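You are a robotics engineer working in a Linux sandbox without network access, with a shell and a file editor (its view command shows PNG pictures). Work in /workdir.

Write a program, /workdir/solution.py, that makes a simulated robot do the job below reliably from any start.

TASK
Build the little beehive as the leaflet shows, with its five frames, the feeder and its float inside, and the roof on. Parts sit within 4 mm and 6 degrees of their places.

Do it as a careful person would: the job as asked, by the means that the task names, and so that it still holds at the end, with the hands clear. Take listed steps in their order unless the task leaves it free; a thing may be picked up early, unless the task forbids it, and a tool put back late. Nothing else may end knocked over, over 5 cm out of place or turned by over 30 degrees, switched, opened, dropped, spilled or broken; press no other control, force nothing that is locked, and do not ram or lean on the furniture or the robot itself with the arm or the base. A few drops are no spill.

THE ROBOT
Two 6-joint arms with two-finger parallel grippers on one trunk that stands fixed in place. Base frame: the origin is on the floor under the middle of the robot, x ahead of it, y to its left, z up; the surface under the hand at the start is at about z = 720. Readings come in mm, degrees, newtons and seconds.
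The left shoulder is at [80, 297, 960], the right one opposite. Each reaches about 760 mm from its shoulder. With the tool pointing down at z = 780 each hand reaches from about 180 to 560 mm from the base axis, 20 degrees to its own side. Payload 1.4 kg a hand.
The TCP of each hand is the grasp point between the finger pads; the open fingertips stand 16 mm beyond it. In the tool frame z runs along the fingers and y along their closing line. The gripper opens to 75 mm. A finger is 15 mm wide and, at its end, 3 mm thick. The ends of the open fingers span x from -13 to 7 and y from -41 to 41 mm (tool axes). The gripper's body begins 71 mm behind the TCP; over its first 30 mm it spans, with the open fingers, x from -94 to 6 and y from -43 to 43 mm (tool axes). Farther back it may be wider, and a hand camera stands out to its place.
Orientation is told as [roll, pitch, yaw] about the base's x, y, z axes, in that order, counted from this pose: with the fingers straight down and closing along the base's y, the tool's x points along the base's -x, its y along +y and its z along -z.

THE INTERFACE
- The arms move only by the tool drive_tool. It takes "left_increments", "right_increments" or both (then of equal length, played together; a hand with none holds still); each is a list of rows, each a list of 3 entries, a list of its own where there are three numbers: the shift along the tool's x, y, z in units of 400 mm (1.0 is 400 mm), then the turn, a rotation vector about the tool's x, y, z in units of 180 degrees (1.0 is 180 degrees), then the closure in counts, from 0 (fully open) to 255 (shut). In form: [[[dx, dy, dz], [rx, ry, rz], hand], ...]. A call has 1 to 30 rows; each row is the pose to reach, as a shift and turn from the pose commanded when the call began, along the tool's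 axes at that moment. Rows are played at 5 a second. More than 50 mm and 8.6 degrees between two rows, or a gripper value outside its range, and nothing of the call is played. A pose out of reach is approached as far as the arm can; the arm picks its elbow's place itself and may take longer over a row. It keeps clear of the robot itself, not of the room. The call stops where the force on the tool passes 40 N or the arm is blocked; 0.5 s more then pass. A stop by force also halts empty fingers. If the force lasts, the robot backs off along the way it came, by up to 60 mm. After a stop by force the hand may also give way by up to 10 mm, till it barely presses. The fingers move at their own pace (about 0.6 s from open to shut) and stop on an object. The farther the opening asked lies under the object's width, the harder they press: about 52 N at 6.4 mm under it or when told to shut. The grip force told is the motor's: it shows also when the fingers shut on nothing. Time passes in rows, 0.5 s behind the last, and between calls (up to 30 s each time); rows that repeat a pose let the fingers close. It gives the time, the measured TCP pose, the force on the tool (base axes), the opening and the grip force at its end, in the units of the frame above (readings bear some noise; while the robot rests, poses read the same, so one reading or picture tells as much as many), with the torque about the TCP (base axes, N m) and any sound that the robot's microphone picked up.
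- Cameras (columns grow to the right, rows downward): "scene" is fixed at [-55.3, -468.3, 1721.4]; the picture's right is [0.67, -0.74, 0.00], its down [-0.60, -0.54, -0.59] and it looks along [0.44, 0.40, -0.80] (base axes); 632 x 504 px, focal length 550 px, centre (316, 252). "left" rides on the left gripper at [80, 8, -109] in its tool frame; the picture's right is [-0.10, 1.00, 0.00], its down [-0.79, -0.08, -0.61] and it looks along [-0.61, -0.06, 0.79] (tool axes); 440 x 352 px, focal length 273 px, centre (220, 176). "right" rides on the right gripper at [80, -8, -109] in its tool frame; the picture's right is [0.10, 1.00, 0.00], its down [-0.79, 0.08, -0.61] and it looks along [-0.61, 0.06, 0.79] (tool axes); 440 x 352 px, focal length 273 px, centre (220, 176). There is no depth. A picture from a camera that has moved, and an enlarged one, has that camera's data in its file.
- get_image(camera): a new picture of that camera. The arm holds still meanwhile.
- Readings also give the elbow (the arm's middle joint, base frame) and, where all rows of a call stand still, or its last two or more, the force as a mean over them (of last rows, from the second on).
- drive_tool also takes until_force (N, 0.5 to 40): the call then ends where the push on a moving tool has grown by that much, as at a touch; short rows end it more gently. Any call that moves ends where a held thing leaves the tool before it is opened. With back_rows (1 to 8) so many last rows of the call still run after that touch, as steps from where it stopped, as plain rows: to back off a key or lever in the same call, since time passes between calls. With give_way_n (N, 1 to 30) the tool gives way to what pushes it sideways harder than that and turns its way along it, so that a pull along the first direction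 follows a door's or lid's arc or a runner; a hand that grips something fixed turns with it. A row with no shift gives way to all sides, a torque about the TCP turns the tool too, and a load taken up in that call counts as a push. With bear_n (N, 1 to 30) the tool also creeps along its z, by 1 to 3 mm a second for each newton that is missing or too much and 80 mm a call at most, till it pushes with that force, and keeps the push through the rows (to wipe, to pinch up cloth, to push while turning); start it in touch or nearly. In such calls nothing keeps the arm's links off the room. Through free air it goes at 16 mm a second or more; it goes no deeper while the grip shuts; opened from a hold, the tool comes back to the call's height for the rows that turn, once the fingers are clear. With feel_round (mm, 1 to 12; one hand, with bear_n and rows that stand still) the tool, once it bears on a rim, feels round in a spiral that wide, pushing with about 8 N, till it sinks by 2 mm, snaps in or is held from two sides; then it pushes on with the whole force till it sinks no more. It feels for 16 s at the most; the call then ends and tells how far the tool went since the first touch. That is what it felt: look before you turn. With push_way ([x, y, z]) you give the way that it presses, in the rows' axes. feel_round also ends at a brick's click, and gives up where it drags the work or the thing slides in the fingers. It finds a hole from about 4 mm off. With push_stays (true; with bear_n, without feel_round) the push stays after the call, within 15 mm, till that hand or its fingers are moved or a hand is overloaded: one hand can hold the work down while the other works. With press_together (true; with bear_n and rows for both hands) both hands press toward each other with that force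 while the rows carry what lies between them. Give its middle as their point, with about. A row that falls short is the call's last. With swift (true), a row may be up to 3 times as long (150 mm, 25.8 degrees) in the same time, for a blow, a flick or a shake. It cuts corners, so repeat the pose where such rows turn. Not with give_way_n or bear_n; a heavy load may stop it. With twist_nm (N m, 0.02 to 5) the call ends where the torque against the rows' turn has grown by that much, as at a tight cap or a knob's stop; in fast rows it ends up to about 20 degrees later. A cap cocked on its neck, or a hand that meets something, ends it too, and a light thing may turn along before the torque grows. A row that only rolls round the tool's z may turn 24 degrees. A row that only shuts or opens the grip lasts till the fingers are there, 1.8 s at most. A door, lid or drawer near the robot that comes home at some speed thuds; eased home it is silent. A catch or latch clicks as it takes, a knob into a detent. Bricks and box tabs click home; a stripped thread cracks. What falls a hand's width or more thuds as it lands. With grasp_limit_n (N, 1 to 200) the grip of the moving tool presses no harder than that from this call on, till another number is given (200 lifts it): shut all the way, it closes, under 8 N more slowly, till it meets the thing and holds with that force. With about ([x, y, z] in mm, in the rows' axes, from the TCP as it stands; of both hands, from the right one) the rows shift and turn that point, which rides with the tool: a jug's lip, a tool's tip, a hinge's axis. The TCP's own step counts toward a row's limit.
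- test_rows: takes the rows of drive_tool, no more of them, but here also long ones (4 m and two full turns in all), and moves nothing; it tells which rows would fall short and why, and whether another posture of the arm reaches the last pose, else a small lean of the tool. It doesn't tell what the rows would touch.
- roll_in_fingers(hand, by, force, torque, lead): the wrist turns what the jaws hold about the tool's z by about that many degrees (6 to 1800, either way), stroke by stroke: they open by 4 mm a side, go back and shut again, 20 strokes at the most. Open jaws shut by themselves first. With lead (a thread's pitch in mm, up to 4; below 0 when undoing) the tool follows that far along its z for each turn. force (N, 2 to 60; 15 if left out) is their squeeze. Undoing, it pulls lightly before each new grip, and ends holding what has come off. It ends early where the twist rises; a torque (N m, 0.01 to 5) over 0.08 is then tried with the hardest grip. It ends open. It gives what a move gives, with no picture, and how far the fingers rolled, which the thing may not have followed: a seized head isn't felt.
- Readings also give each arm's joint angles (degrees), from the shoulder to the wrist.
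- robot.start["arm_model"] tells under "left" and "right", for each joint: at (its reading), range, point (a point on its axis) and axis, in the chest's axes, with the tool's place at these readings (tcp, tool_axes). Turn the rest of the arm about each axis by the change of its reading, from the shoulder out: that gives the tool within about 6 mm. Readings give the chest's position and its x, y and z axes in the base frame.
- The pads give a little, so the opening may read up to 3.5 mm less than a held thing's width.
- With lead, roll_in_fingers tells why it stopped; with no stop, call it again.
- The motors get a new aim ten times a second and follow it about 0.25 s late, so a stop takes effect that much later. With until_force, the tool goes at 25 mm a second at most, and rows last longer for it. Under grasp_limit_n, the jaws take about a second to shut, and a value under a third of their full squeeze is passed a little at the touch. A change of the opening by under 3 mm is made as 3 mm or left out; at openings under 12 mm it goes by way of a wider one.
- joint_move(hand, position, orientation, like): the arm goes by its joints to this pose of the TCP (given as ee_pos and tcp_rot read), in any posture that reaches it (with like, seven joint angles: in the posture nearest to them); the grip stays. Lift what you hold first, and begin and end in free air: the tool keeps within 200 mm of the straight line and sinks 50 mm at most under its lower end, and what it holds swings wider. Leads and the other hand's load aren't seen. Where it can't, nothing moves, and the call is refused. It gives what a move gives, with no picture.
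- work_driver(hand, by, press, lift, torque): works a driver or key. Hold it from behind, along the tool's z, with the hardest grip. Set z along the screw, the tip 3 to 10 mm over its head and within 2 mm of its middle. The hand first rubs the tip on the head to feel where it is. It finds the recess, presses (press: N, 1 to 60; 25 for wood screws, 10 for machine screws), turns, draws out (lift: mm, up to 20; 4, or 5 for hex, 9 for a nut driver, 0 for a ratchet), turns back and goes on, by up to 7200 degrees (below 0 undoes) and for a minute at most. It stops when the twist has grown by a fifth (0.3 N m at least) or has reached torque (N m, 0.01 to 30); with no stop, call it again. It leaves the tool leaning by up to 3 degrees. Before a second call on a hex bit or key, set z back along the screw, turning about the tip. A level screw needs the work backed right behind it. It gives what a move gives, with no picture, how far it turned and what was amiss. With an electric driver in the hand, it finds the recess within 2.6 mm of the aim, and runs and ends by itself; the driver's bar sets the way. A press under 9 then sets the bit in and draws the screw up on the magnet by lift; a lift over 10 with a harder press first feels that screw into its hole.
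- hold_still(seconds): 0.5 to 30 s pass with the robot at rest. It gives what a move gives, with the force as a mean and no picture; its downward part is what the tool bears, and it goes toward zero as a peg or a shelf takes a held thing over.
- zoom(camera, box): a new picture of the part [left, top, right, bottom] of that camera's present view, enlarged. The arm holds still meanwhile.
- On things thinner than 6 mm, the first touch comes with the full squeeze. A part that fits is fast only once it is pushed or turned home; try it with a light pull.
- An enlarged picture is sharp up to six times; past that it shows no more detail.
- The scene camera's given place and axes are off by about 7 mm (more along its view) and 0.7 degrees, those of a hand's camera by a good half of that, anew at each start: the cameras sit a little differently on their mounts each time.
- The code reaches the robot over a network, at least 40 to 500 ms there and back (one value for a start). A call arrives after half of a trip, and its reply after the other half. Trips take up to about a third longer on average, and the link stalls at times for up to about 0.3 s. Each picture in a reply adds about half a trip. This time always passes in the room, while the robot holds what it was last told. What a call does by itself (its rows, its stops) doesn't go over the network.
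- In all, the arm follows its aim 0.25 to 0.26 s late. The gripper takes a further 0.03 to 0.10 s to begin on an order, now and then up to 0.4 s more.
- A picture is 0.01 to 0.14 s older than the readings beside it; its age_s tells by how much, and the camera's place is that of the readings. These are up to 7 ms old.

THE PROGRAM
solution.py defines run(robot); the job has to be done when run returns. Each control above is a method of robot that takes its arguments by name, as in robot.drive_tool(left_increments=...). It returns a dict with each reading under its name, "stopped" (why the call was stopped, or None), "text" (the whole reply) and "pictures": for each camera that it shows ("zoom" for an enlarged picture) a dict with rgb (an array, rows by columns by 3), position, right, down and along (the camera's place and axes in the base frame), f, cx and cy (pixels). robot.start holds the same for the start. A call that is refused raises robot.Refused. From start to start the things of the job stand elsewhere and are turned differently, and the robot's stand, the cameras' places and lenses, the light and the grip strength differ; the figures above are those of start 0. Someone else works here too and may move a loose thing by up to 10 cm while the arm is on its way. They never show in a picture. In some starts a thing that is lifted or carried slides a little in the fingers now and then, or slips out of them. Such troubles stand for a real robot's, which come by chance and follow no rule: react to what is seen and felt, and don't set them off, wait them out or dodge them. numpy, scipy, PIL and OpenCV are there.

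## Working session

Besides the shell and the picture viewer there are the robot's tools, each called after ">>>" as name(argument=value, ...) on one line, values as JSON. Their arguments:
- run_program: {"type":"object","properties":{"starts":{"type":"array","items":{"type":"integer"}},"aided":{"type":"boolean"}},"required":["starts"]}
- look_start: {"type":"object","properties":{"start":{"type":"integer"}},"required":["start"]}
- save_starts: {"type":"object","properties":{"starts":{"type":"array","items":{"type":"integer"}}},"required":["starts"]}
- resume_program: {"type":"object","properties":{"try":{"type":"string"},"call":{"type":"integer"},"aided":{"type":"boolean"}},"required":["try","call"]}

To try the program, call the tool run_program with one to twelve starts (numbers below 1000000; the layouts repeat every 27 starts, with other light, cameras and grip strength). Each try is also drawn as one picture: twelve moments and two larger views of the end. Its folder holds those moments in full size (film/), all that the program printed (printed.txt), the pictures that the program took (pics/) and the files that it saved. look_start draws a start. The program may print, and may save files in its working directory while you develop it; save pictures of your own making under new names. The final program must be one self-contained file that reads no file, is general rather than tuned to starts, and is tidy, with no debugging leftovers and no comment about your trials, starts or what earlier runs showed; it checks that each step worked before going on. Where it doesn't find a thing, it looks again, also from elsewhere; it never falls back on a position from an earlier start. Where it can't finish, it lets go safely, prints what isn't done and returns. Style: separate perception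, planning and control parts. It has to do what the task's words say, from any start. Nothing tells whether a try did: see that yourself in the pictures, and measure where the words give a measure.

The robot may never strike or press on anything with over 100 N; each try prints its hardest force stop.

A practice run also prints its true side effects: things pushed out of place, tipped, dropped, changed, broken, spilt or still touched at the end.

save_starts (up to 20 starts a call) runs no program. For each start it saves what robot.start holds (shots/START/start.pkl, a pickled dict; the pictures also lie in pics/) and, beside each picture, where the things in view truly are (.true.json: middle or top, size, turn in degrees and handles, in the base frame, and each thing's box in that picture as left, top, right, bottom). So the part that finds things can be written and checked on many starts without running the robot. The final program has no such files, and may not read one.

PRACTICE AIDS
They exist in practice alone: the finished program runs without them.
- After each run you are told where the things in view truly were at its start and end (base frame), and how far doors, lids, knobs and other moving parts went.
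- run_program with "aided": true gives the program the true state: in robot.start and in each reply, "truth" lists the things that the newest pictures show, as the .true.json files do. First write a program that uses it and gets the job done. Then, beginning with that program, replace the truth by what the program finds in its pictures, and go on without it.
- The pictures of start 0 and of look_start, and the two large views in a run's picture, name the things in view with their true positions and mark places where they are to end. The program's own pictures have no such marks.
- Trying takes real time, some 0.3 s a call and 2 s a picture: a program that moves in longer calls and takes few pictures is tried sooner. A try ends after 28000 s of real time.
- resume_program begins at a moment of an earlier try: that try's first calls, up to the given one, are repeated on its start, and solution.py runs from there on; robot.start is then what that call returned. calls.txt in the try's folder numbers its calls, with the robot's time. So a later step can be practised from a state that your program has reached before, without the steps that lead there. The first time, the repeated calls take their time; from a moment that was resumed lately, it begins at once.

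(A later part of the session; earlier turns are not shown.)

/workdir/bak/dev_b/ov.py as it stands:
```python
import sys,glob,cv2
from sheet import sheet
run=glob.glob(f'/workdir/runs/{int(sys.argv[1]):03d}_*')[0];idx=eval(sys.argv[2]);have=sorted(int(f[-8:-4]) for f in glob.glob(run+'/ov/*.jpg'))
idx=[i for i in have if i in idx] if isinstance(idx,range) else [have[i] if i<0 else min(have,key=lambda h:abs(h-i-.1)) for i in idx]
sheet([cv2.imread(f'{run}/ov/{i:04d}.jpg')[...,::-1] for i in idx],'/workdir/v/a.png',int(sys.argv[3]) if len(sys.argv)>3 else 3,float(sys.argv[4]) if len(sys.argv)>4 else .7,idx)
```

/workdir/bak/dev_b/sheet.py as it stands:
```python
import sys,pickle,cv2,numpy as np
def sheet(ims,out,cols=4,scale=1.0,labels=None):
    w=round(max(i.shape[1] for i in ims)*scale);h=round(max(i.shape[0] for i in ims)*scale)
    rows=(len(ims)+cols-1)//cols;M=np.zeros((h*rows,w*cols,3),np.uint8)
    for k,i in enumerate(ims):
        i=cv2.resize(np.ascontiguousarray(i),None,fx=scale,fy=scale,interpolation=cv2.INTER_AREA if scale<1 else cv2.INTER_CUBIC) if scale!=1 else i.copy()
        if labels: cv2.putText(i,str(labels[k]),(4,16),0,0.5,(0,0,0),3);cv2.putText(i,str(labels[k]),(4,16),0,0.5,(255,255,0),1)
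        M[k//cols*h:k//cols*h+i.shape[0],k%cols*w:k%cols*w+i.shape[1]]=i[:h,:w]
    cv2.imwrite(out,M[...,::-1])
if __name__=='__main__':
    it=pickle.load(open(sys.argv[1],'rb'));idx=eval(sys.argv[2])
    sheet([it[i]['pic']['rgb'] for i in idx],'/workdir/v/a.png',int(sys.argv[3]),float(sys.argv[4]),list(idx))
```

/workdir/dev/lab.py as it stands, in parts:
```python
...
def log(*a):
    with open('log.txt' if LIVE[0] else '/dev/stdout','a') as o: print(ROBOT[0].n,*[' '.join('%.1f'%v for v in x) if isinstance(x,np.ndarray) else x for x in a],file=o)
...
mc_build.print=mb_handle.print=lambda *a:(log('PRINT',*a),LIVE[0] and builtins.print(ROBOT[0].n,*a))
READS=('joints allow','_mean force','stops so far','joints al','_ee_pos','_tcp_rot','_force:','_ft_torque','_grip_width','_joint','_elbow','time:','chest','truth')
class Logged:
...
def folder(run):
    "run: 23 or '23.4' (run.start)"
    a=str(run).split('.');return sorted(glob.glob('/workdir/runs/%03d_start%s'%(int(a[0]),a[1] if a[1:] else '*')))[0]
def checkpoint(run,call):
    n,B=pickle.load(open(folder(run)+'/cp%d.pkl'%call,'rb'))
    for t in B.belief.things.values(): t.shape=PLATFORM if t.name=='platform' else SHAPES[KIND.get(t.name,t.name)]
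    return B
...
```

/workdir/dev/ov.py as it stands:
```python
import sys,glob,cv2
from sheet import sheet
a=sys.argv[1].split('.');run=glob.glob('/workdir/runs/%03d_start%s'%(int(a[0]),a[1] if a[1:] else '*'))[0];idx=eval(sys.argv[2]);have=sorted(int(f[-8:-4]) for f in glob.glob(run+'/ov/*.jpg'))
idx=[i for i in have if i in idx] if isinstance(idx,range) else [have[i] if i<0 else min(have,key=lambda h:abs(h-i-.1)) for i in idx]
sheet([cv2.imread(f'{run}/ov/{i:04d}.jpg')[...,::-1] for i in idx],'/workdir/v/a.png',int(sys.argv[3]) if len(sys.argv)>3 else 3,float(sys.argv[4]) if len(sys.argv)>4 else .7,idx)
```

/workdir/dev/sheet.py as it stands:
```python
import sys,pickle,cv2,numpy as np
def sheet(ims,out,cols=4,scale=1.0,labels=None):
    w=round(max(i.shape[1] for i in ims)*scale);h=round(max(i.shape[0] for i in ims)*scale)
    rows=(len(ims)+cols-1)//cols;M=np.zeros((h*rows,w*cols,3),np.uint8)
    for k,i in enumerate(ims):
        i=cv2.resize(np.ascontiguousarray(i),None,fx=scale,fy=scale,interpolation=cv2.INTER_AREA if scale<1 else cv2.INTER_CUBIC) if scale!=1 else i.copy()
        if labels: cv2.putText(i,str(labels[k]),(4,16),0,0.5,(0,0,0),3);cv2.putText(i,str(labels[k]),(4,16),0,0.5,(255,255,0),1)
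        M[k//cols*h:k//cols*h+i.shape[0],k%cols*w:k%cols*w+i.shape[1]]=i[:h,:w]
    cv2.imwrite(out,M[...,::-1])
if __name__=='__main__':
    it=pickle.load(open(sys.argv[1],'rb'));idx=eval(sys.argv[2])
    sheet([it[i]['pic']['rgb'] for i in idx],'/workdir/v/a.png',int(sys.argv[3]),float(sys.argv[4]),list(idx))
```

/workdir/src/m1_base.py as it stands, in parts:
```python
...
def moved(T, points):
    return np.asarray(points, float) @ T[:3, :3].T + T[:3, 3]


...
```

View /workdir/v/a.png

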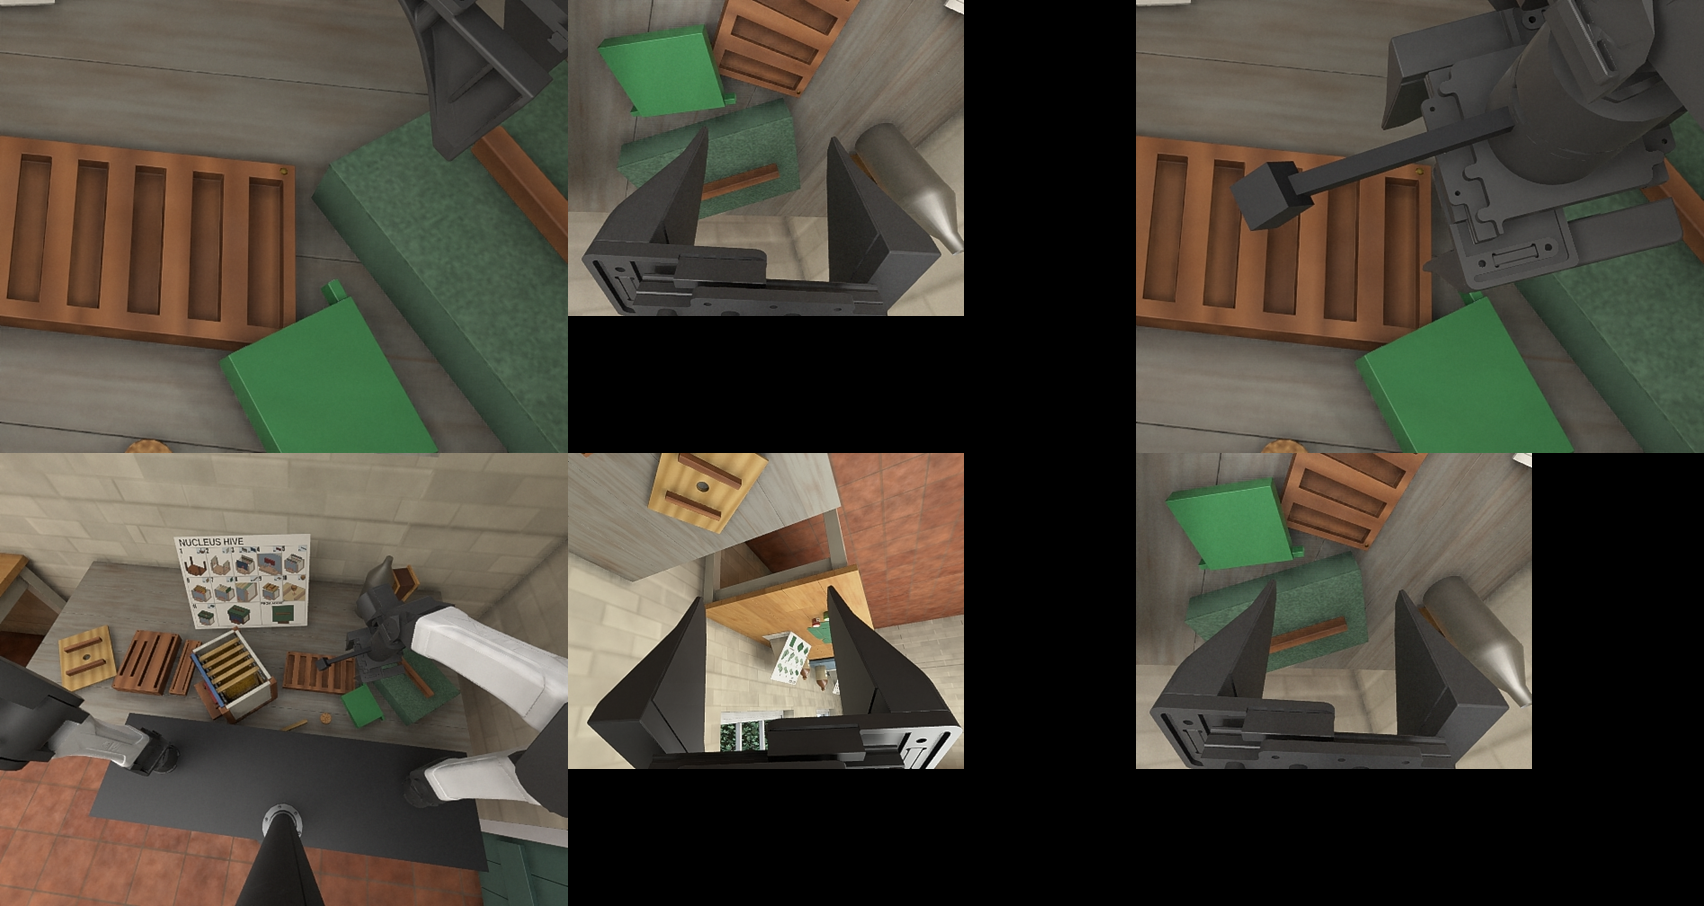

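```bash
cd /workdir/dev; sed -i "s/READS=('joints allow',/READS=('head pan','joints allow',/" lab.py; cat > t23.py <<'EOF'
import glob,re
for d in sorted(glob.glob('/workdir/runs/0[23]*')):
    try: L=open(d+'/log.txt').read().split('\n');K=[l for l in open(d+'/looks.txt') if ' drive ' in l]
    except: continue
    for i,l in enumerate(K):
        if 'left the tool' in l:
            n=int(l.split()[0]);part=[x for x in L if x.startswith('%d PRINT'%n)];ref=[x for x in L if 'refound' in x and int(x.split()[0])>n][:1]
            print(d[14:],n,(part or [''])[0].split('the ')[1][:14] if part else '', 'thud' if 'thud' in l else '', (ref or [''])[0].split('refound')[-1][:60])
EOF
python3 t23.py; ls ../runs | cut -c1-3 | uniq -c | tail -12 | tr '\n' ' '
```

```text
024_start10 237   
024_start12 517   
027_start10 267 front wall has   front wall wall rack -15.8 53.6 22.5 -0.2 8.8 -0.0
027_start10 697 float has slip thud  float None 331.9 -209.2 722.3 -2.2 -1.3 67.7
028_start12 326 runner 2 has s   runner 2 runner rack 1.0 33.1 6.2 -0.6 -1.2 -0.1
028_start27 216 back wall has    back wall wall rack 1.0 -0.1 8.1 -0.2 0.0 -0.1
028_start27 779 roof has slipp   roof None 427.2 -360.0 720.1 -0.1 -0.0 111.5
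028_start29 639 float has slip thud  float None 383.2 -120.3 720.0 -0.0 0.0 91.8
028_start29 705 crown board ha   crown board None 503.5 762.2 716.3 1.4 6.4 155.6
028_start34 356 runner 2 has s   runner 2 runner rack -0.0 32.8 8.1 -7.5 -0.0 -0.1
028_start34 644 float has slip thud  float None 278.9 -303.3 720.3 -1.4 -0.5 72.8
028_start6 313 runner 1 has s   runner 1 runner rack 6.6 -0.0 10.4 -0.4 -4.7 -0.3
031_start54 494 frame 4 has sl   frame 4 frame rack -13.8 -120.2 13.0 -0.1 5.8 -0.4
031_start58 649 crown board ha   crown board None 457.2 723.9 719.9 -0.0 -0.0 159.5
031_start60 596 feeder has sli  
      1 020       1 021       1 022       4 023       8 024       1 025       1 026       2 027      12 028       3 029       1 030      12 031 
```

```bash
cd /workdir/runs; a(){ awk -v a=$2 -v b=$3 '$1>=a && $1<=b' $1/log.txt | grep -v "head pan\|no way" | cut -c1-130; }; a 031_start56 345 380; echo; a 031_start57 660 680; echo;  a 031_start62 80 125; echo; a 031_start62 690 714; echo; a 031_start64 715 737
```

```text
347 choose runner 1 0.83/352 0.84/341
347 placed 2.7 0.8 -0.6 -3.5 -0.1 0.1
347 TRUE runner 1 -2.9 -1.4 0.1 0.0 6.0
347 == runner 2 t=770
347 plan runner 2 left 4
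347 watch right 0.54 best 0.43 scene 3.91
353 reach runner 2 -0.9 -0.2 0.6 0.1 -0.0 0.2
356 in hand 2.4 -0.2 -0.1 2.0 0.4 0.4 0.3
364 moved floor 0.61/1236 -> 0.74/1279
364 align 1.0 -0.4 -0.3 0.3 0.4 0.1 0.18
367 align 0.7 0.0 0.2 -0.1 -0.2 0.2 0.16
370 pushed -0.2 0.6 2.6 -0.2 -0.2 0.3
373 down -0.1 0.1 -0.1 -0.1 -0.1 0.2
378 choose runner 2 0.74/245 0.75/233
378 placed -4.0 -0.7 -0.8 4.0 -0.1 -0.2
378 PRINT the runner 2 stays 4.4 mm and 0.1 degrees from its place
378 TRUE runner 2 1.6 1.3 0.1 0.0 6.0
378 == frame 1 t=837
378 plan frame 1 left 7
379 watch right 0.48 best 0.46 scene 2.11

665 reach float -0.4 -1.0 0.3 -0.1 0.0 0.1
668 in hand 10.9 0.5 0.2 0.3 -0.0 0.2 0.0
675 align -0.3 -0.2 -0.5 -0.2 -0.1 0.3 1.01
679 choose float 0.62/41 0.31/69
679 placed -1.4 -3.3 1.5 -0.2 -0.1 0.1
679 PRINT the float stays 3.9 mm and 0.2 degrees from its place
679 TRUE float -3.8 -0.3 0.6 0.0 0.0
679 PRINT the float stays 3.9 mm and 0.2 degrees from its place
679 == crown board t=1248
679 site 1 349.1 93.2 -152.0 []
679 aside crown board left 327 314.6 700.0

80 front 66.0 37.2
83 survey floor 5/-0; wall rack 5/0; runner rack 5/-0; frame rack 5/-0; crown board 5/0; roof 5/0; float 5/-0;
83 == end wall 1 t=210
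83 site 2 399.0 47.2 -100.2 ['cork']
83 aside cork left 699 213.0 -150.0
90 reach cork -2.1 0.4 -0.8 0.0 -0.2 -0.0
92 reach cork -0.5 0.1 -0.3 -0.0 -0.1 -0.2
94 PRINT the fingers didn't shut on the cork
95 site 2 399.0 47.1 -100.2 ['cork']
95 aside cork left 39 213.0 0.0
100 reach cork -0.7 -0.4 -0.3 0.3 0.0 -0.1
102 PRINT the fingers didn't shut on the cork
103 site 2 399.0 47.1 -100.2 ['cork']
103 aside cork left 9 213.0 -125.0
108 reach cork -0.2 0.9 -0.1 -0.1 -0.0 0.2
110 PRINT the fingers didn't shut on the cork
111 site 2 399.0 47.1 -100.2 ['cork']
111 aside cork left 63 213.0 0.0
113 NOTE seek cork
113 PRINT the cork has been moved
114 site 2 399.0 47.1 -100.2 []
120 reach floor -0.5 1.0 0.0 -0.2 0.4 -0.2
125 slid floor -2.6 6.8 -0.0 -0.0 -0.0 0.8
125 plan end wall 1 left 7

690 watch left 0.43 best 0.43 scene 4.64
697 reach float 0.1 0.3 -0.6 -0.2 0.0 0.4
700 in hand 10.6 0.9 -0.2 -1.1 -0.1 0.3 0.0
709 align -0.0 0.5 -0.1 -0.4 0.1 -0.2 0.22
714 choose float 0.70/41 0.06/180
714 placed -1.4 -3.0 1.7 -0.6 0.0 -0.5
714 TRUE float 2.1 -0.8 0.6 -1.0 0.0
714 == crown board t=1472
714 site 1 408.5 48.8 -99.5 []
714 plan crown board left 5

715 reach float 0.6 0.5 -0.5 -0.1 0.0 -0.1
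718 in hand 10.6 1.4 0.2 -0.4 0.0 0.2 0.1
727 align -0.4 -1.0 0.5 -0.3 -0.2 0.3 0.19
731 align -0.4 -0.1 0.2 -0.1 -0.1 -0.3 0.18
732 !!  ['heard: thud']
736 choose float 0.54/41 0.37/201
736 placed -3.6 -1.0 1.3 -0.3 -0.1 1.4
736 PRINT the float stays 4.0 mm and 1.4 degrees from its place
736 TRUE float -2.6 0.4 0.6 0.0 0.0
736 PRINT the float stays 4.0 mm and 1.4 degrees from its place
736 == crown board t=1449
736 site 1 407.9 15.6 -174.0 []
736 plan crown board left 6
```

```bash
cd /workdir/dev; awk '$1>=88 && $1<=113' ../runs/031_start62/looks.txt | cut -c1-120; python3 ov.py 31.62 "[87,92,100,108,113]" 3 0.8; for s in 54 56 57 58 59 60 61 62 63 64 66 67; do echo $s $(grep -B4 "TRUE back wall\|TRUE front wall" ../runs/031_start$s/log.txt | grep "down\|placed\|TRUE" | awk '{if($2=="TRUE")printf "T%s | ",$5; else printf "%s%s ",substr($2,1,1),$3}'); done
```

```text
88 drive left 2 [193.3, -32.9, 783.3] [0.1, 0.2, 1.7] 48.0  ['head pan, tilt: [-13.4, 62.6]']
89 drive left 5 [188.6, -32.1, 755.7] [0.1, 0.4, 1.4] 48.0  ['head pan, tilt: [-13.4, 62.6]']
90 left camera 273 
91 drive left 4 [186.2, -32.2, 755.4] [-0.5, 0.6, 2.3] 48.0  ['head pan, tilt: [-13.4, 62.6]']
92 left camera 273 
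93 drive left 3 [185.8, -31.6, 753.8] [0.7, -1.7, -1.2] 0.0  ['head pan, tilt: [-13.4, 62.6]']
94 drive left 3 [186.9, -32.8, 754.4] [-0.4, 1.5, 1.0] 47.8  ['head pan, tilt: [-13.4, 62.6]']
95 drive left 4 [187.3, -32.7, 791.5] [-0.5, -0.2, -1.9] 47.8  ['head pan, tilt: [-13.4, 62.6]']
96 drive left 7 [193.2, -28.2, 794.8] [0.0, -2.1, -0.8] 47.8  ['head pan, tilt: [-13.4, 62.6]']
97 left camera 273 runner rack:0.94/6 frame rack:0.94/12 frame 1:0.93/6 frame 2:0.85/22 floor:0.88/26
98 drive left 2 [193.1, -30.8, 783.2] [-2.0, 0.8, 1.8] 47.8  ['head pan, tilt: [-13.4, 62.6]']
99 drive left 5 [187.9, -31.6, 755.7] [-1.3, 1.7, 0.3] 47.8  ['head pan, tilt: [-13.4, 62.6]']
100 left camera 273 
101 drive left 3 [187.7, -31.7, 755.6] [0.7, 0.0, 1.1] 0.0  ['head pan, tilt: [-13.4, 62.6]']
102 drive left 3 [187.6, -32.1, 755.6] [0.3, 0.4, -0.6] 47.4  ['head pan, tilt: [-13.4, 62.6]']
103 drive left 4 [187.9, -32.6, 794.3] [1.7, -2.4, -2.9] 47.4  ['head pan, tilt: [-13.4, 62.6]']
104 drive left 2 [192.5, -31.9, 795.9] [-2.4, 2.5, 1.0] 47.4  ['head pan, tilt: [-13.4, 62.6]']
105 left camera 273 frame rack:0.94/9 frame 3:0.82/11 frame 4:0.90/14 floor:0.89/45
106 drive left 2 [190.5, -30.9, 781.2] [-0.6, 1.7, 1.2] 47.4  ['head pan, tilt: [-13.4, 62.6]']
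107 drive left 5 [187.1, -30.6, 755.2] [-0.3, 0.3, 1.7] 47.4  ['head pan, tilt: [-13.4, 62.6]']
108 left camera 273 
109 drive left 3 [186.6, -30.9, 754.7] [-1.4, 2.8, 0.7] 0.0  ['head pan, tilt: [-13.4, 62.6]']
110 drive left 3 [187.0, -31.4, 754.5] [-0.5, 2.0, 0.2] 47.6  ['head pan, tilt: [-13.4, 62.6]']
111 drive left 4 [186.9, -30.2, 791.4] [1.0, -0.4, -2.4] 47.6  ['head pan, tilt: [-13.4, 62.6]']
112 drive left 11 [207.9, -19.5, 796.8] [-0.3, 0.5, 2.4] 47.6  ['head pan, tilt: [-13.4, 62.6]']
113 left camera 273 frame rack:0.94/26 frame 1:0.72/15 floor:0.93/11 cork:0.01/33
54 d-0.1 p-0.1 T0.4 | d0.2 p0.3 T-0.8 |
56 d-0.2 p-0.2 T-0.7 | d-0.3 p-0.9 T0.4 |
57 d-0.9 p-0.9 T-0.9 | d0.2 p0.9 T0.1 |
58 d0.5 p0.4 T0.8 | d-0.7 p-0.5 T0.6 |
59 p0.0 T0.6 | p0.8 T-0.7 |
60 p-0.9 T-2.0 | p0.8 T-0.6 |
61 d-0.7 p-0.9 T-1.2 | d0.3 p0.3 T-0.1 |
62 p0.8 T1.2 | p-0.1 T-0.1 |
63 d1.1 p1.0 T0.7 | d-0.1 p-0.9 T0.3 |
64 d-0.0 p-0.1 T-0.2 | d0.2 p0.1 T0.5 |
66 d0.7 p0.8 T1.8 | d0.2 p-0.1 T-0.5 |
67 d0.6 p0.5 T-0.2 | d0.2 p0.3 T-1.0 |
```

View /workdir/v/a.png

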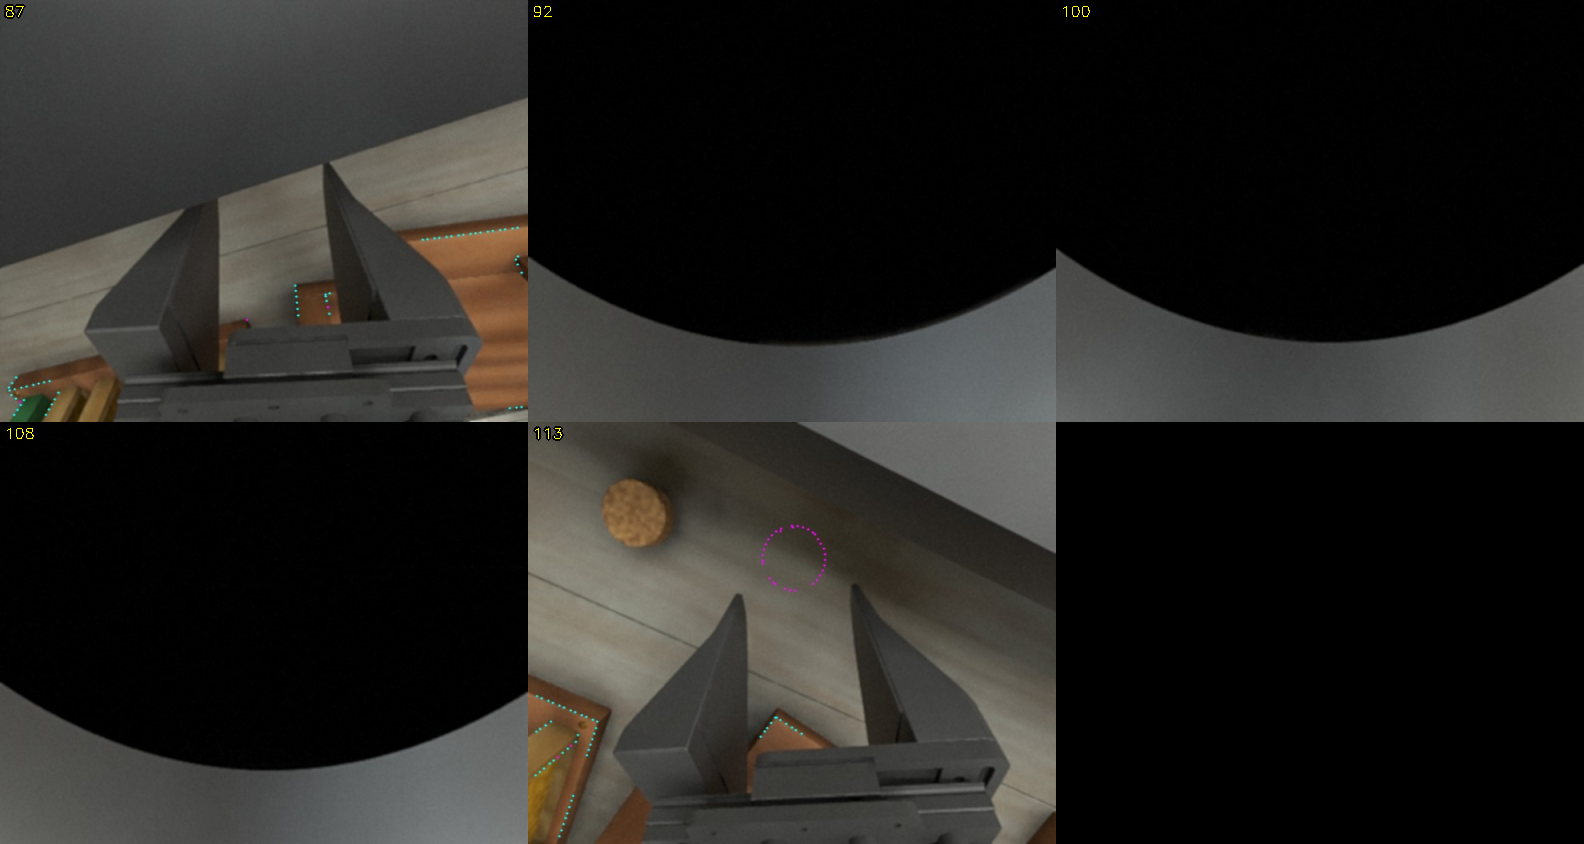

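```bash
cd /workdir/dev; cat > t24.py <<'EOF'
from lab import *
for st in sys.argv[2:]:
    d=folder(sys.argv[1]+'.'+st);out={}
    for n in sorted(int(f.split('cp')[-1][:-4]) for f in glob.glob(d+'/cp*.pkl'))[5:]:
        B=checkpoint(sys.argv[1]+'.'+st,n)
        for k in ('back wall','front wall','runner 1','runner 2','feeder','float'):
            if k in B.placed: t=B.things[k];out.setdefault(k,[]).append((moved(inv(B.floor.pose),t.middle)-moved(STEP[k].place,t.shape.middle))[0])
    print(st,' | '.join(k[0]+k[-1]+' '+' '.join('%.1f'%v for v in (o if k=='back wall' else o[:1]+o[-1:])) for k,o in out.items()))
EOF
python3 t24.py 31 54 56 57 58 59 60 61 62 63 64 66 67
```

```text
54 bl -0.1 -0.2 0.0 0.2 -0.1 -0.2 -0.1 -0.0 -0.2 -0.1 -0.1 -0.1 -0.1 | fl -0.3 -1.4 | r1 -0.1 -0.2 | r2 -1.1 -1.3 | fr -0.8 -0.1 | ft 2.0 2.4
56 bl -0.2 -1.6 -1.8 -1.7 -2.1 -2.1 -2.0 -1.8 -1.9 -1.8 -1.7 -2.1 -2.1 | fl 0.9 1.3 | r1 -2.6 -2.3 | r2 4.0 1.1 | fr -0.7 -0.6 | ft -0.2 -0.4
57 bl -0.6 -0.6 -0.7 -0.6 -0.7 -0.6 -0.7 -0.7 -0.6 -0.6 -0.5 -0.5 -0.5 | fl -0.8 -0.7 | r1 -0.9 -0.8 | r2 -0.9 -1.3 | fr -1.1 -1.2 | ft -3.3 -3.3
58 bl 0.2 0.4 0.5 0.5 0.3 0.0 0.5 0.5 0.8 0.6 0.5 0.7 0.7 | fl 0.5 -0.4 | r1 1.2 1.5 | r2 0.9 -0.4 | fr 0.6 -0.3 | ft 1.6 1.1
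59 bl -0.1 -0.3 -0.9 -1.3 -1.5 -1.5 -1.3 -1.4 -1.4 -1.2 -1.2 -1.5 -1.5 | fl -0.8 -1.2 | r1 -1.4 -1.0 | r2 -1.2 -1.7 | fr -1.6 -1.6 | ft -1.3 -1.3
60 bl -0.9 -1.3 -1.2 -1.4 -1.8 -1.7 -1.6 -1.6 -1.5 -1.4 | fl -0.8 -0.6 | r1 -1.9 -1.9 | r2 -0.7 -0.5
61 bl -0.8 -1.2 -1.3 -1.4 -1.7 -1.6 -1.5 -1.5 -1.3 -1.5 -1.4 -1.7 -1.7 | fl -0.2 -0.9 | r1 -1.2 -1.5 | r2 -0.9 -1.2 | fr -1.9 -1.8 | ft -0.4 -0.4
62 bl 0.6 2.6 1.0 1.4 1.5 1.6 1.6 1.6 1.8 1.7 1.6 1.5 1.6 | fl 0.1 -0.4 | r1 1.9 1.6 | r2 1.0 -0.2 | fr 1.2 1.0 | ft 2.9 2.9
63 bl 0.4 0.6 0.7 0.6 0.8 0.7 0.6 0.7 0.8 0.7 0.8 0.7 0.7 | fl 0.8 1.7 | r1 1.0 0.9 | r2 0.7 1.7 | fr 0.6 0.3 | ft 0.5 0.1
64 bl -2.0 -1.9 -1.9 -1.8 -2.0 -2.1 -1.9 -2.0 -1.9 -2.0 -1.9 -1.8 -1.8 | fl -0.1 -0.4 | r1 -1.6 -2.1 | r2 -0.6 -0.9 | fr -1.7 -1.7 | ft -1.0 -1.0
66 bl 0.8 0.8 0.8 0.8 0.6 0.4 0.7 0.9 1.0 1.1 1.0 0.8 0.8 | fl 0.1 0.4 | r1 1.5 1.2 | r2 -0.2 0.6 | fr 0.8 0.9 | ft 0.2 0.2
67 bl 0.4 0.6 0.5 0.6 0.4 0.4 0.3 0.4 0.9 0.8 0.7 0.7 0.7 | fl -0.3 -0.0 | r1 0.4 0.6 | r2 -0.5 -0.2 | fr -0.5 -0.4 | ft -1.7 -1.7
```

```bash
cd /workdir; ls; wc -l src/*
```

```text
bak
dev
pics
runs
shots
solution.py
src
start0
tools_montage.py
v
      0 src/__pycache__
    159 src/m1_base.py
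    197 src/m2_shapes.py
    239 src/m3_belief.py
    263 src/m4_track.py
    251 src/m5_search.py
    190 src/m6_plan.py
    176 src/m7_steps.py
    200 src/m8_site.py
    129 src/m9_hand.py
    119 src/ma_scout.py
    282 src/mb_handle.py
    267 src/mc_build.py
   2472 total
```

```bash
cd /workdir; cat src/mb_handle.py
```

```text
from ma_scout import *

# ======================================================================================
# Control 3: handling a part. One hand works while the other one's camera watches.
# ======================================================================================


class Moved(Trouble):
    """A thing isn't where it was when the plan was made."""


class Jammed(Trouble):
    """The load has caught on something."""


class Berth:
    """Where a load is let go. Entry gives that pose as the belief now has it; base is the thing that takes the load.

    Stroke and rims are as in a step. A load that doesn't rest there goes the last of its way by itself.
    """

    def __init__(self, base, entry, stroke, rims=(), rests=True):
        self.base, self.entry, self.stroke, self.rims, self.rests = base, entry, stroke, rims, rests

    def above(self, height):
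        return self.entry() @ shift(0, 0, height)

    def heights(self, thing):
        """How far the thing's corners are above where they will be at the entry."""
        return (thing.corners - moved(self.entry(), thing.shape.corners))[:, 2]


def surrounds(thing, margin):
    return np.concatenate([thing.corners + offset for offset in ((margin, margin, 0), (-margin, -margin, 0), (margin, -margin, -margin), (-margin, margin, 0))])


class Handler:
    def __init__(self, belief, eyes, scout):
        self.belief, self.eyes, self.scout = belief, eyes, scout
        self.watcher = None

    # ---- looking

    def pictures(self, hand, thing, thorough=False):
        """Pictures of a thing from the working hand and from aside."""
        cameras = [self.watcher] * bool(self.watcher) + ["scene"] * (thorough or thing.name in SMALL or not self.watcher)
        return [self.eyes.take(hand.side)] + [self.eyes.take(camera, surrounds(thing, 35)) for camera in cameras]

    def look(self, hand, berth, unrest=0.0, thorough=False):
        """Looks at the load and its berth, each of which may have moved by this share of a slip or a nudge."""
        shaky = [thing for thing in (hand.load, berth.base) if thing is not None and thing.name not in RACKS]
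        for thing in shaky:
            self.eyes.loosen(thing, unrest)
        return self.eyes.explain(self.pictures(hand, hand.load, thorough), shaky)

    def seek(self, hand, root, picture):
        """Finds a thing that has been moved on the bench."""
        log("NOTE seek", root.name)
        self.belief.lose(root)
        if not self.eyes.find(picture, root):
            self.watcher = None
            hand.rise(120)
            self.scout.locate([root])

    def sight(self, hand, thing):
        """Makes sure that a thing which stands on the bench, or rides on one that does, is still where it was."""
        root, before, tool = thing.line[-1], thing.pose, hand.pose
        loose = [root] * (root.name not in RACKS)
        if loose:
            self.eyes.loosen(root, 0.25)
        picture = self.eyes.take(hand.side)
        if self.eyes.explain([picture], loose).denies(self.belief.family(root)) and loose:
            self.seek(hand, root, picture)
        if (np.array(gap(before, thing.pose)) > (15, 8)).any() or gap(tool, hand.pose)[0] > 15:
            raise Moved(f"the {root.name} has been moved")

    # ---- sharing the room

    def clear_for(self, side, keep_off, stage=None):
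        """Gets the other hand out of the way of these shapes, to watch the stage if there is one."""
        other, self.watcher = other_side(side), None
        for last_try in (False, True):
            try:
                if stage is None:
                    self.scout.park(other)
                elif self.scout.watch(other, stage, keep_off):
                    self.watcher = other
                return
            except NoWay:
                if last_try:
                    raise
                self.scout.park(side)

    def travel(self, hand, goal):
        """Goes by a clear way; the other hand leaves if it is what bars the way."""
        try:
            hand.travel(goal)
        except NoWay:
            self.clear_for(hand.side, ())
            hand.travel(goal)

    # ---- taking

    def reach(self, hand, thing, tool, grips):
        """Brings the open fingers around a thing; the tool's pose is given in the thing's axes."""
        hand.grip(grips.opening)
        self.travel(hand, grips.back(thing.pose @ tool, HOVER))
        self.sight(hand, thing)
        hand.move((grips.back(thing.pose @ tool, 25), hand.SLOW))
        hand.learn(0.6)
        for _ in range(3):
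            goal = thing.pose @ tool
            hand.move((grips.back(goal, 7), hand.SLOW), (goal, hand.CREEP))
            off = np.array(gap(hand.pose, goal))
            if (off < (7, 4)).all():
                hand.learn(0.5)
            self.eyes.look(hand.side)
            off = np.array(gap(hand.pose, thing.pose @ tool))
            log("reach", thing.name, tw(inv(thing.pose @ tool) @ hand.pose))
            if (off < (1.7, 1.5)).all():
                return
        if (off > (4.5, 4)).any():
            raise Trouble(f"the {hand.side} hand can't get at the {thing.name}")

    def grasp(self, hand, thing, tool, grips):
        self.reach(hand, thing, tool, grips)
        hand.grip(0)
        if not -3.6 < hand.opening - grips.width < 2.5:
            hand.grip(grips.opening)
            raise Trouble(f"the fingers didn't shut on the {thing.name}")

    def take(self, hand, thing, plan):
        """Grips a thing and lifts it clear."""
        self.grasp(hand, thing, plan.open, plan.grips)
        self.belief.attach(thing, hand.model)
        hand.load, hand.hold = thing, hand.opening
        pads, skew = plan.held @ shift(0, 0, 10), gap(plan.open, plan.held)[1]
        self.belief.loosen(thing, spread(np.array([0.7, 1.5, 0.7]) + skew / 8, np.array([1, 0.7, 1]) + skew / 4), pads)
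        self.belief.observe(thing, hand.model, inv(plan.held), spread((np.inf, 0.3, np.inf), (0.4, np.inf, 0.3)), pads)
        low, high = plan.grips.back(hand.pose, 10), plan.grips.back(hand.pose, HOVER)
        hand.move((low, hand.CREEP), (plan.sidestep @ low, hand.SLOW), (plan.sidestep @ high, hand.SLOW), jolt=0.1)
        self.eyes.look(hand.side, [thing])
        log("in hand", hand.opening, tw(inv(plan.held) @ inv(thing.local)))

    def let_go(self, hand, parent, leeway):
        """Opens the fingers by this much and draws them off."""
        thing, hand.load = hand.load, None
        self.belief.attach(thing, parent)
        hand.grip(hand.hold + leeway)
        hand.move(*zip(way_off(hand.pose), (hand.CREEP, hand.SLOW)), jolt=0.1)
        hand.learn(0.8)

    # ---- setting down

    def align(self, hand, berth, height, tolerance):
        """Brings the load straight above its entry, always coming from above so that the joints' friction acts alike."""
        thing = hand.load
        foot = thing.shape.corners[::2] if thing.shape.bounds[1, 2] > 100 else thing.shape.corners
        for share in (0.6, 0.45, 0.35, 0.35, 0.35):
            if not hand.lower(lifted(berth.entry(), height) @ inv(thing.local)):
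                raise Jammed(f"the {thing.name} has caught on something")
            hand.learn(share)
            self.look(hand, berth)
            goal = lifted(berth.entry(), height)
            off = moved(thing.pose, foot) - moved(goal, foot)
            log("align", tw(inv(goal) @ thing.pose), "%.2f" % self.belief.doubt(thing, berth.base))
            if np.abs(off[:, :2] @ goal[:2, :2]).max() < tolerance and np.abs(off[:, 2]).max() < 2.2:
                return

    def pass_rim(self, hand, berth, rim, tolerance):
        """Gets the load past a narrow opening: straight if it will go, else by feeling round."""
        thing = hand.load
        for feel in (False, True, True):
            self.align(hand, berth, rim + 3, tolerance)
            hand.move((lifted(berth.entry(), max(rim - 7, -0.5)) @ inv(thing.local), hand.CREEP), jolt=0.1)
            self.look(hand, berth, 0.1)
            log("pushed", tw(inv(berth.entry()) @ thing.pose))
            if feel and berth.heights(thing).max() >= rim - 2.8:
                hand.bear(5, feel=3)
                self.look(hand, berth, 0.1)
                log("felt", tw(inv(berth.entry()) @ thing.pose))
            if berth.heights(thing).max() < rim - 2.8:
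                return
        raise Jammed(f"the {thing.name} won't go in")

    def seat(self, hand, berth):
        """Sets the load down on its seat, pressing only if it doesn't get there by itself."""
        thing = hand.load
        if berth.heights(thing).min() > 12:
            self.align(hand, berth, 4, 1.0)
        hand.move((lifted(berth.entry(), -1.5) @ inv(thing.local), hand.CREEP), jolt=0.1)
        for force in (5, 9, 14, 0):
            self.look(hand, berth, 0.1)
            log("down", tw(inv(berth.entry()) @ thing.pose))
            if berth.heights(thing).mean() < 2:
                return
            if force:
                hand.bear(force, feel=3 if force > 5 else None)
        raise Jammed(f"the {thing.name} won't go home")

    def hover(self, hand, berth):
        """Holds the load still above its entry and makes sure of where both are."""
        thing = hand.load
        for _ in range(3):
            tools = np.array([berth.above(berth.stroke), berth.entry()]) @ inv(thing.local)
            if hand.model.slack(tools).min() < 0:
                raise NoWay(f"the {hand.side} hand can't reach the {thing.name}'s place as it holds it")
            self.travel(hand, tools[0])
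            hand.move((tools[0] @ thing.local @ shift(0, 0, -4) @ inv(thing.local), hand.CREEP))
            hand.learn(0.6)
            fit = self.look(hand, berth, 0.25, thorough=True)
            if berth.base is not None and berth.base.name not in RACKS and fit.denies(self.belief.family(berth.base)):
                self.seek(hand, berth.base, fit.pictures[0])
            if gap(thing.pose, berth.above(berth.stroke))[0] < 20:
                return
        raise Trouble(f"the {thing.name}'s place keeps moving")

    def set_down(self, hand, berth):
        """Brings the load to where it can be let go."""
        thing = hand.load
        for last_try in (False, False, True):
            self.hover(hand, berth)
            try:
                for rim, tolerance in berth.rims:
                    self.pass_rim(hand, berth, rim, tolerance)
                if berth.rests:
                    self.seat(hand, berth)
                elif not berth.rims:
                    self.align(hand, berth, 0, 0.8)
                return
            except (Jammed, Blocked) as trouble:
                hand.rise(berth.stroke - berth.heights(thing).mean())
                if isinstance(trouble, Blocked):
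                    self.clear_for(hand.side, ())
                if last_try:
                    raise
                print(trouble)

    def stand(self, thing, pose, doubt):
        """The thing stands on the bench at about this pose."""
        self.belief.put(thing, None, on_table(*pose[:2, 3], yaw_of(pose)), doubt * self.eyes.NUDGE + self.eyes.LEVEL)

    def set_on_bench(self, hand, spot, leeway):
        thing = hand.load
        self.travel(hand, lifted(spot, HOVER) @ inv(thing.local))
        self.eyes.look(hand.side, [thing])
        hand.move((lifted(spot, 6) @ inv(thing.local), hand.SLOW))
        hand.learn(0.7)
        hand.move((lifted(spot, 6) @ inv(thing.local), hand.SLOW), (lifted(spot, -2) @ inv(thing.local), hand.CREEP), jolt=0.1)
        self.let_go(hand, None, leeway)
        self.stand(thing, thing.pose, 0.4)
        self.sight(hand, thing)

    def lay_down(self, hand):
        """Lowers the load onto whatever is under it, and lets it go."""
        hand.move((lifted(hand.pose, TABLE - 3 - hand.load.corners[:, 2].min()), hand.SLOW), until_force=8)
        self.let_go(hand, None, 14)

    # ---- finding a part that has left the fingers

    def refind(self, hand, thing, guesses, dark=False):
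        """Finds a part at one of these guesses, looking from elsewhere if need be.

        If the first guess lies in the dark, it will do that a look from above shows the part at none of the others.
        """
        near = guesses[0][1] if guesses[0][0] is None else guesses[0][0].pose @ guesses[0][1]
        middle = moved(near, thing.shape.middle)
        for elevation, aside in ((None, 0), (80, 0), (55, 60), (55, -60)):
            if elevation is not None:
                self.belief.put(thing, *guesses[0])
                self.clear_for(hand.side, ())
                hand.grip(75)
                self.scout.turn_to(hand.side, middle, 300, elevation, bearing_from(hand.side, middle) + aside)
            shows, nowhere_else = self.eyes.choose(self.pictures(hand, thing, thorough=True), thing, guesses)
            if shows:
                return
            if dark and nowhere_else and elevation is not None:
                return self.belief.put(thing, *guesses[0])
        self.belief.lose(thing)
        if thing.name not in LOOSE:
            raise Lost(f"can't find the {thing.name}")
        self.scout.locate([thing])
```

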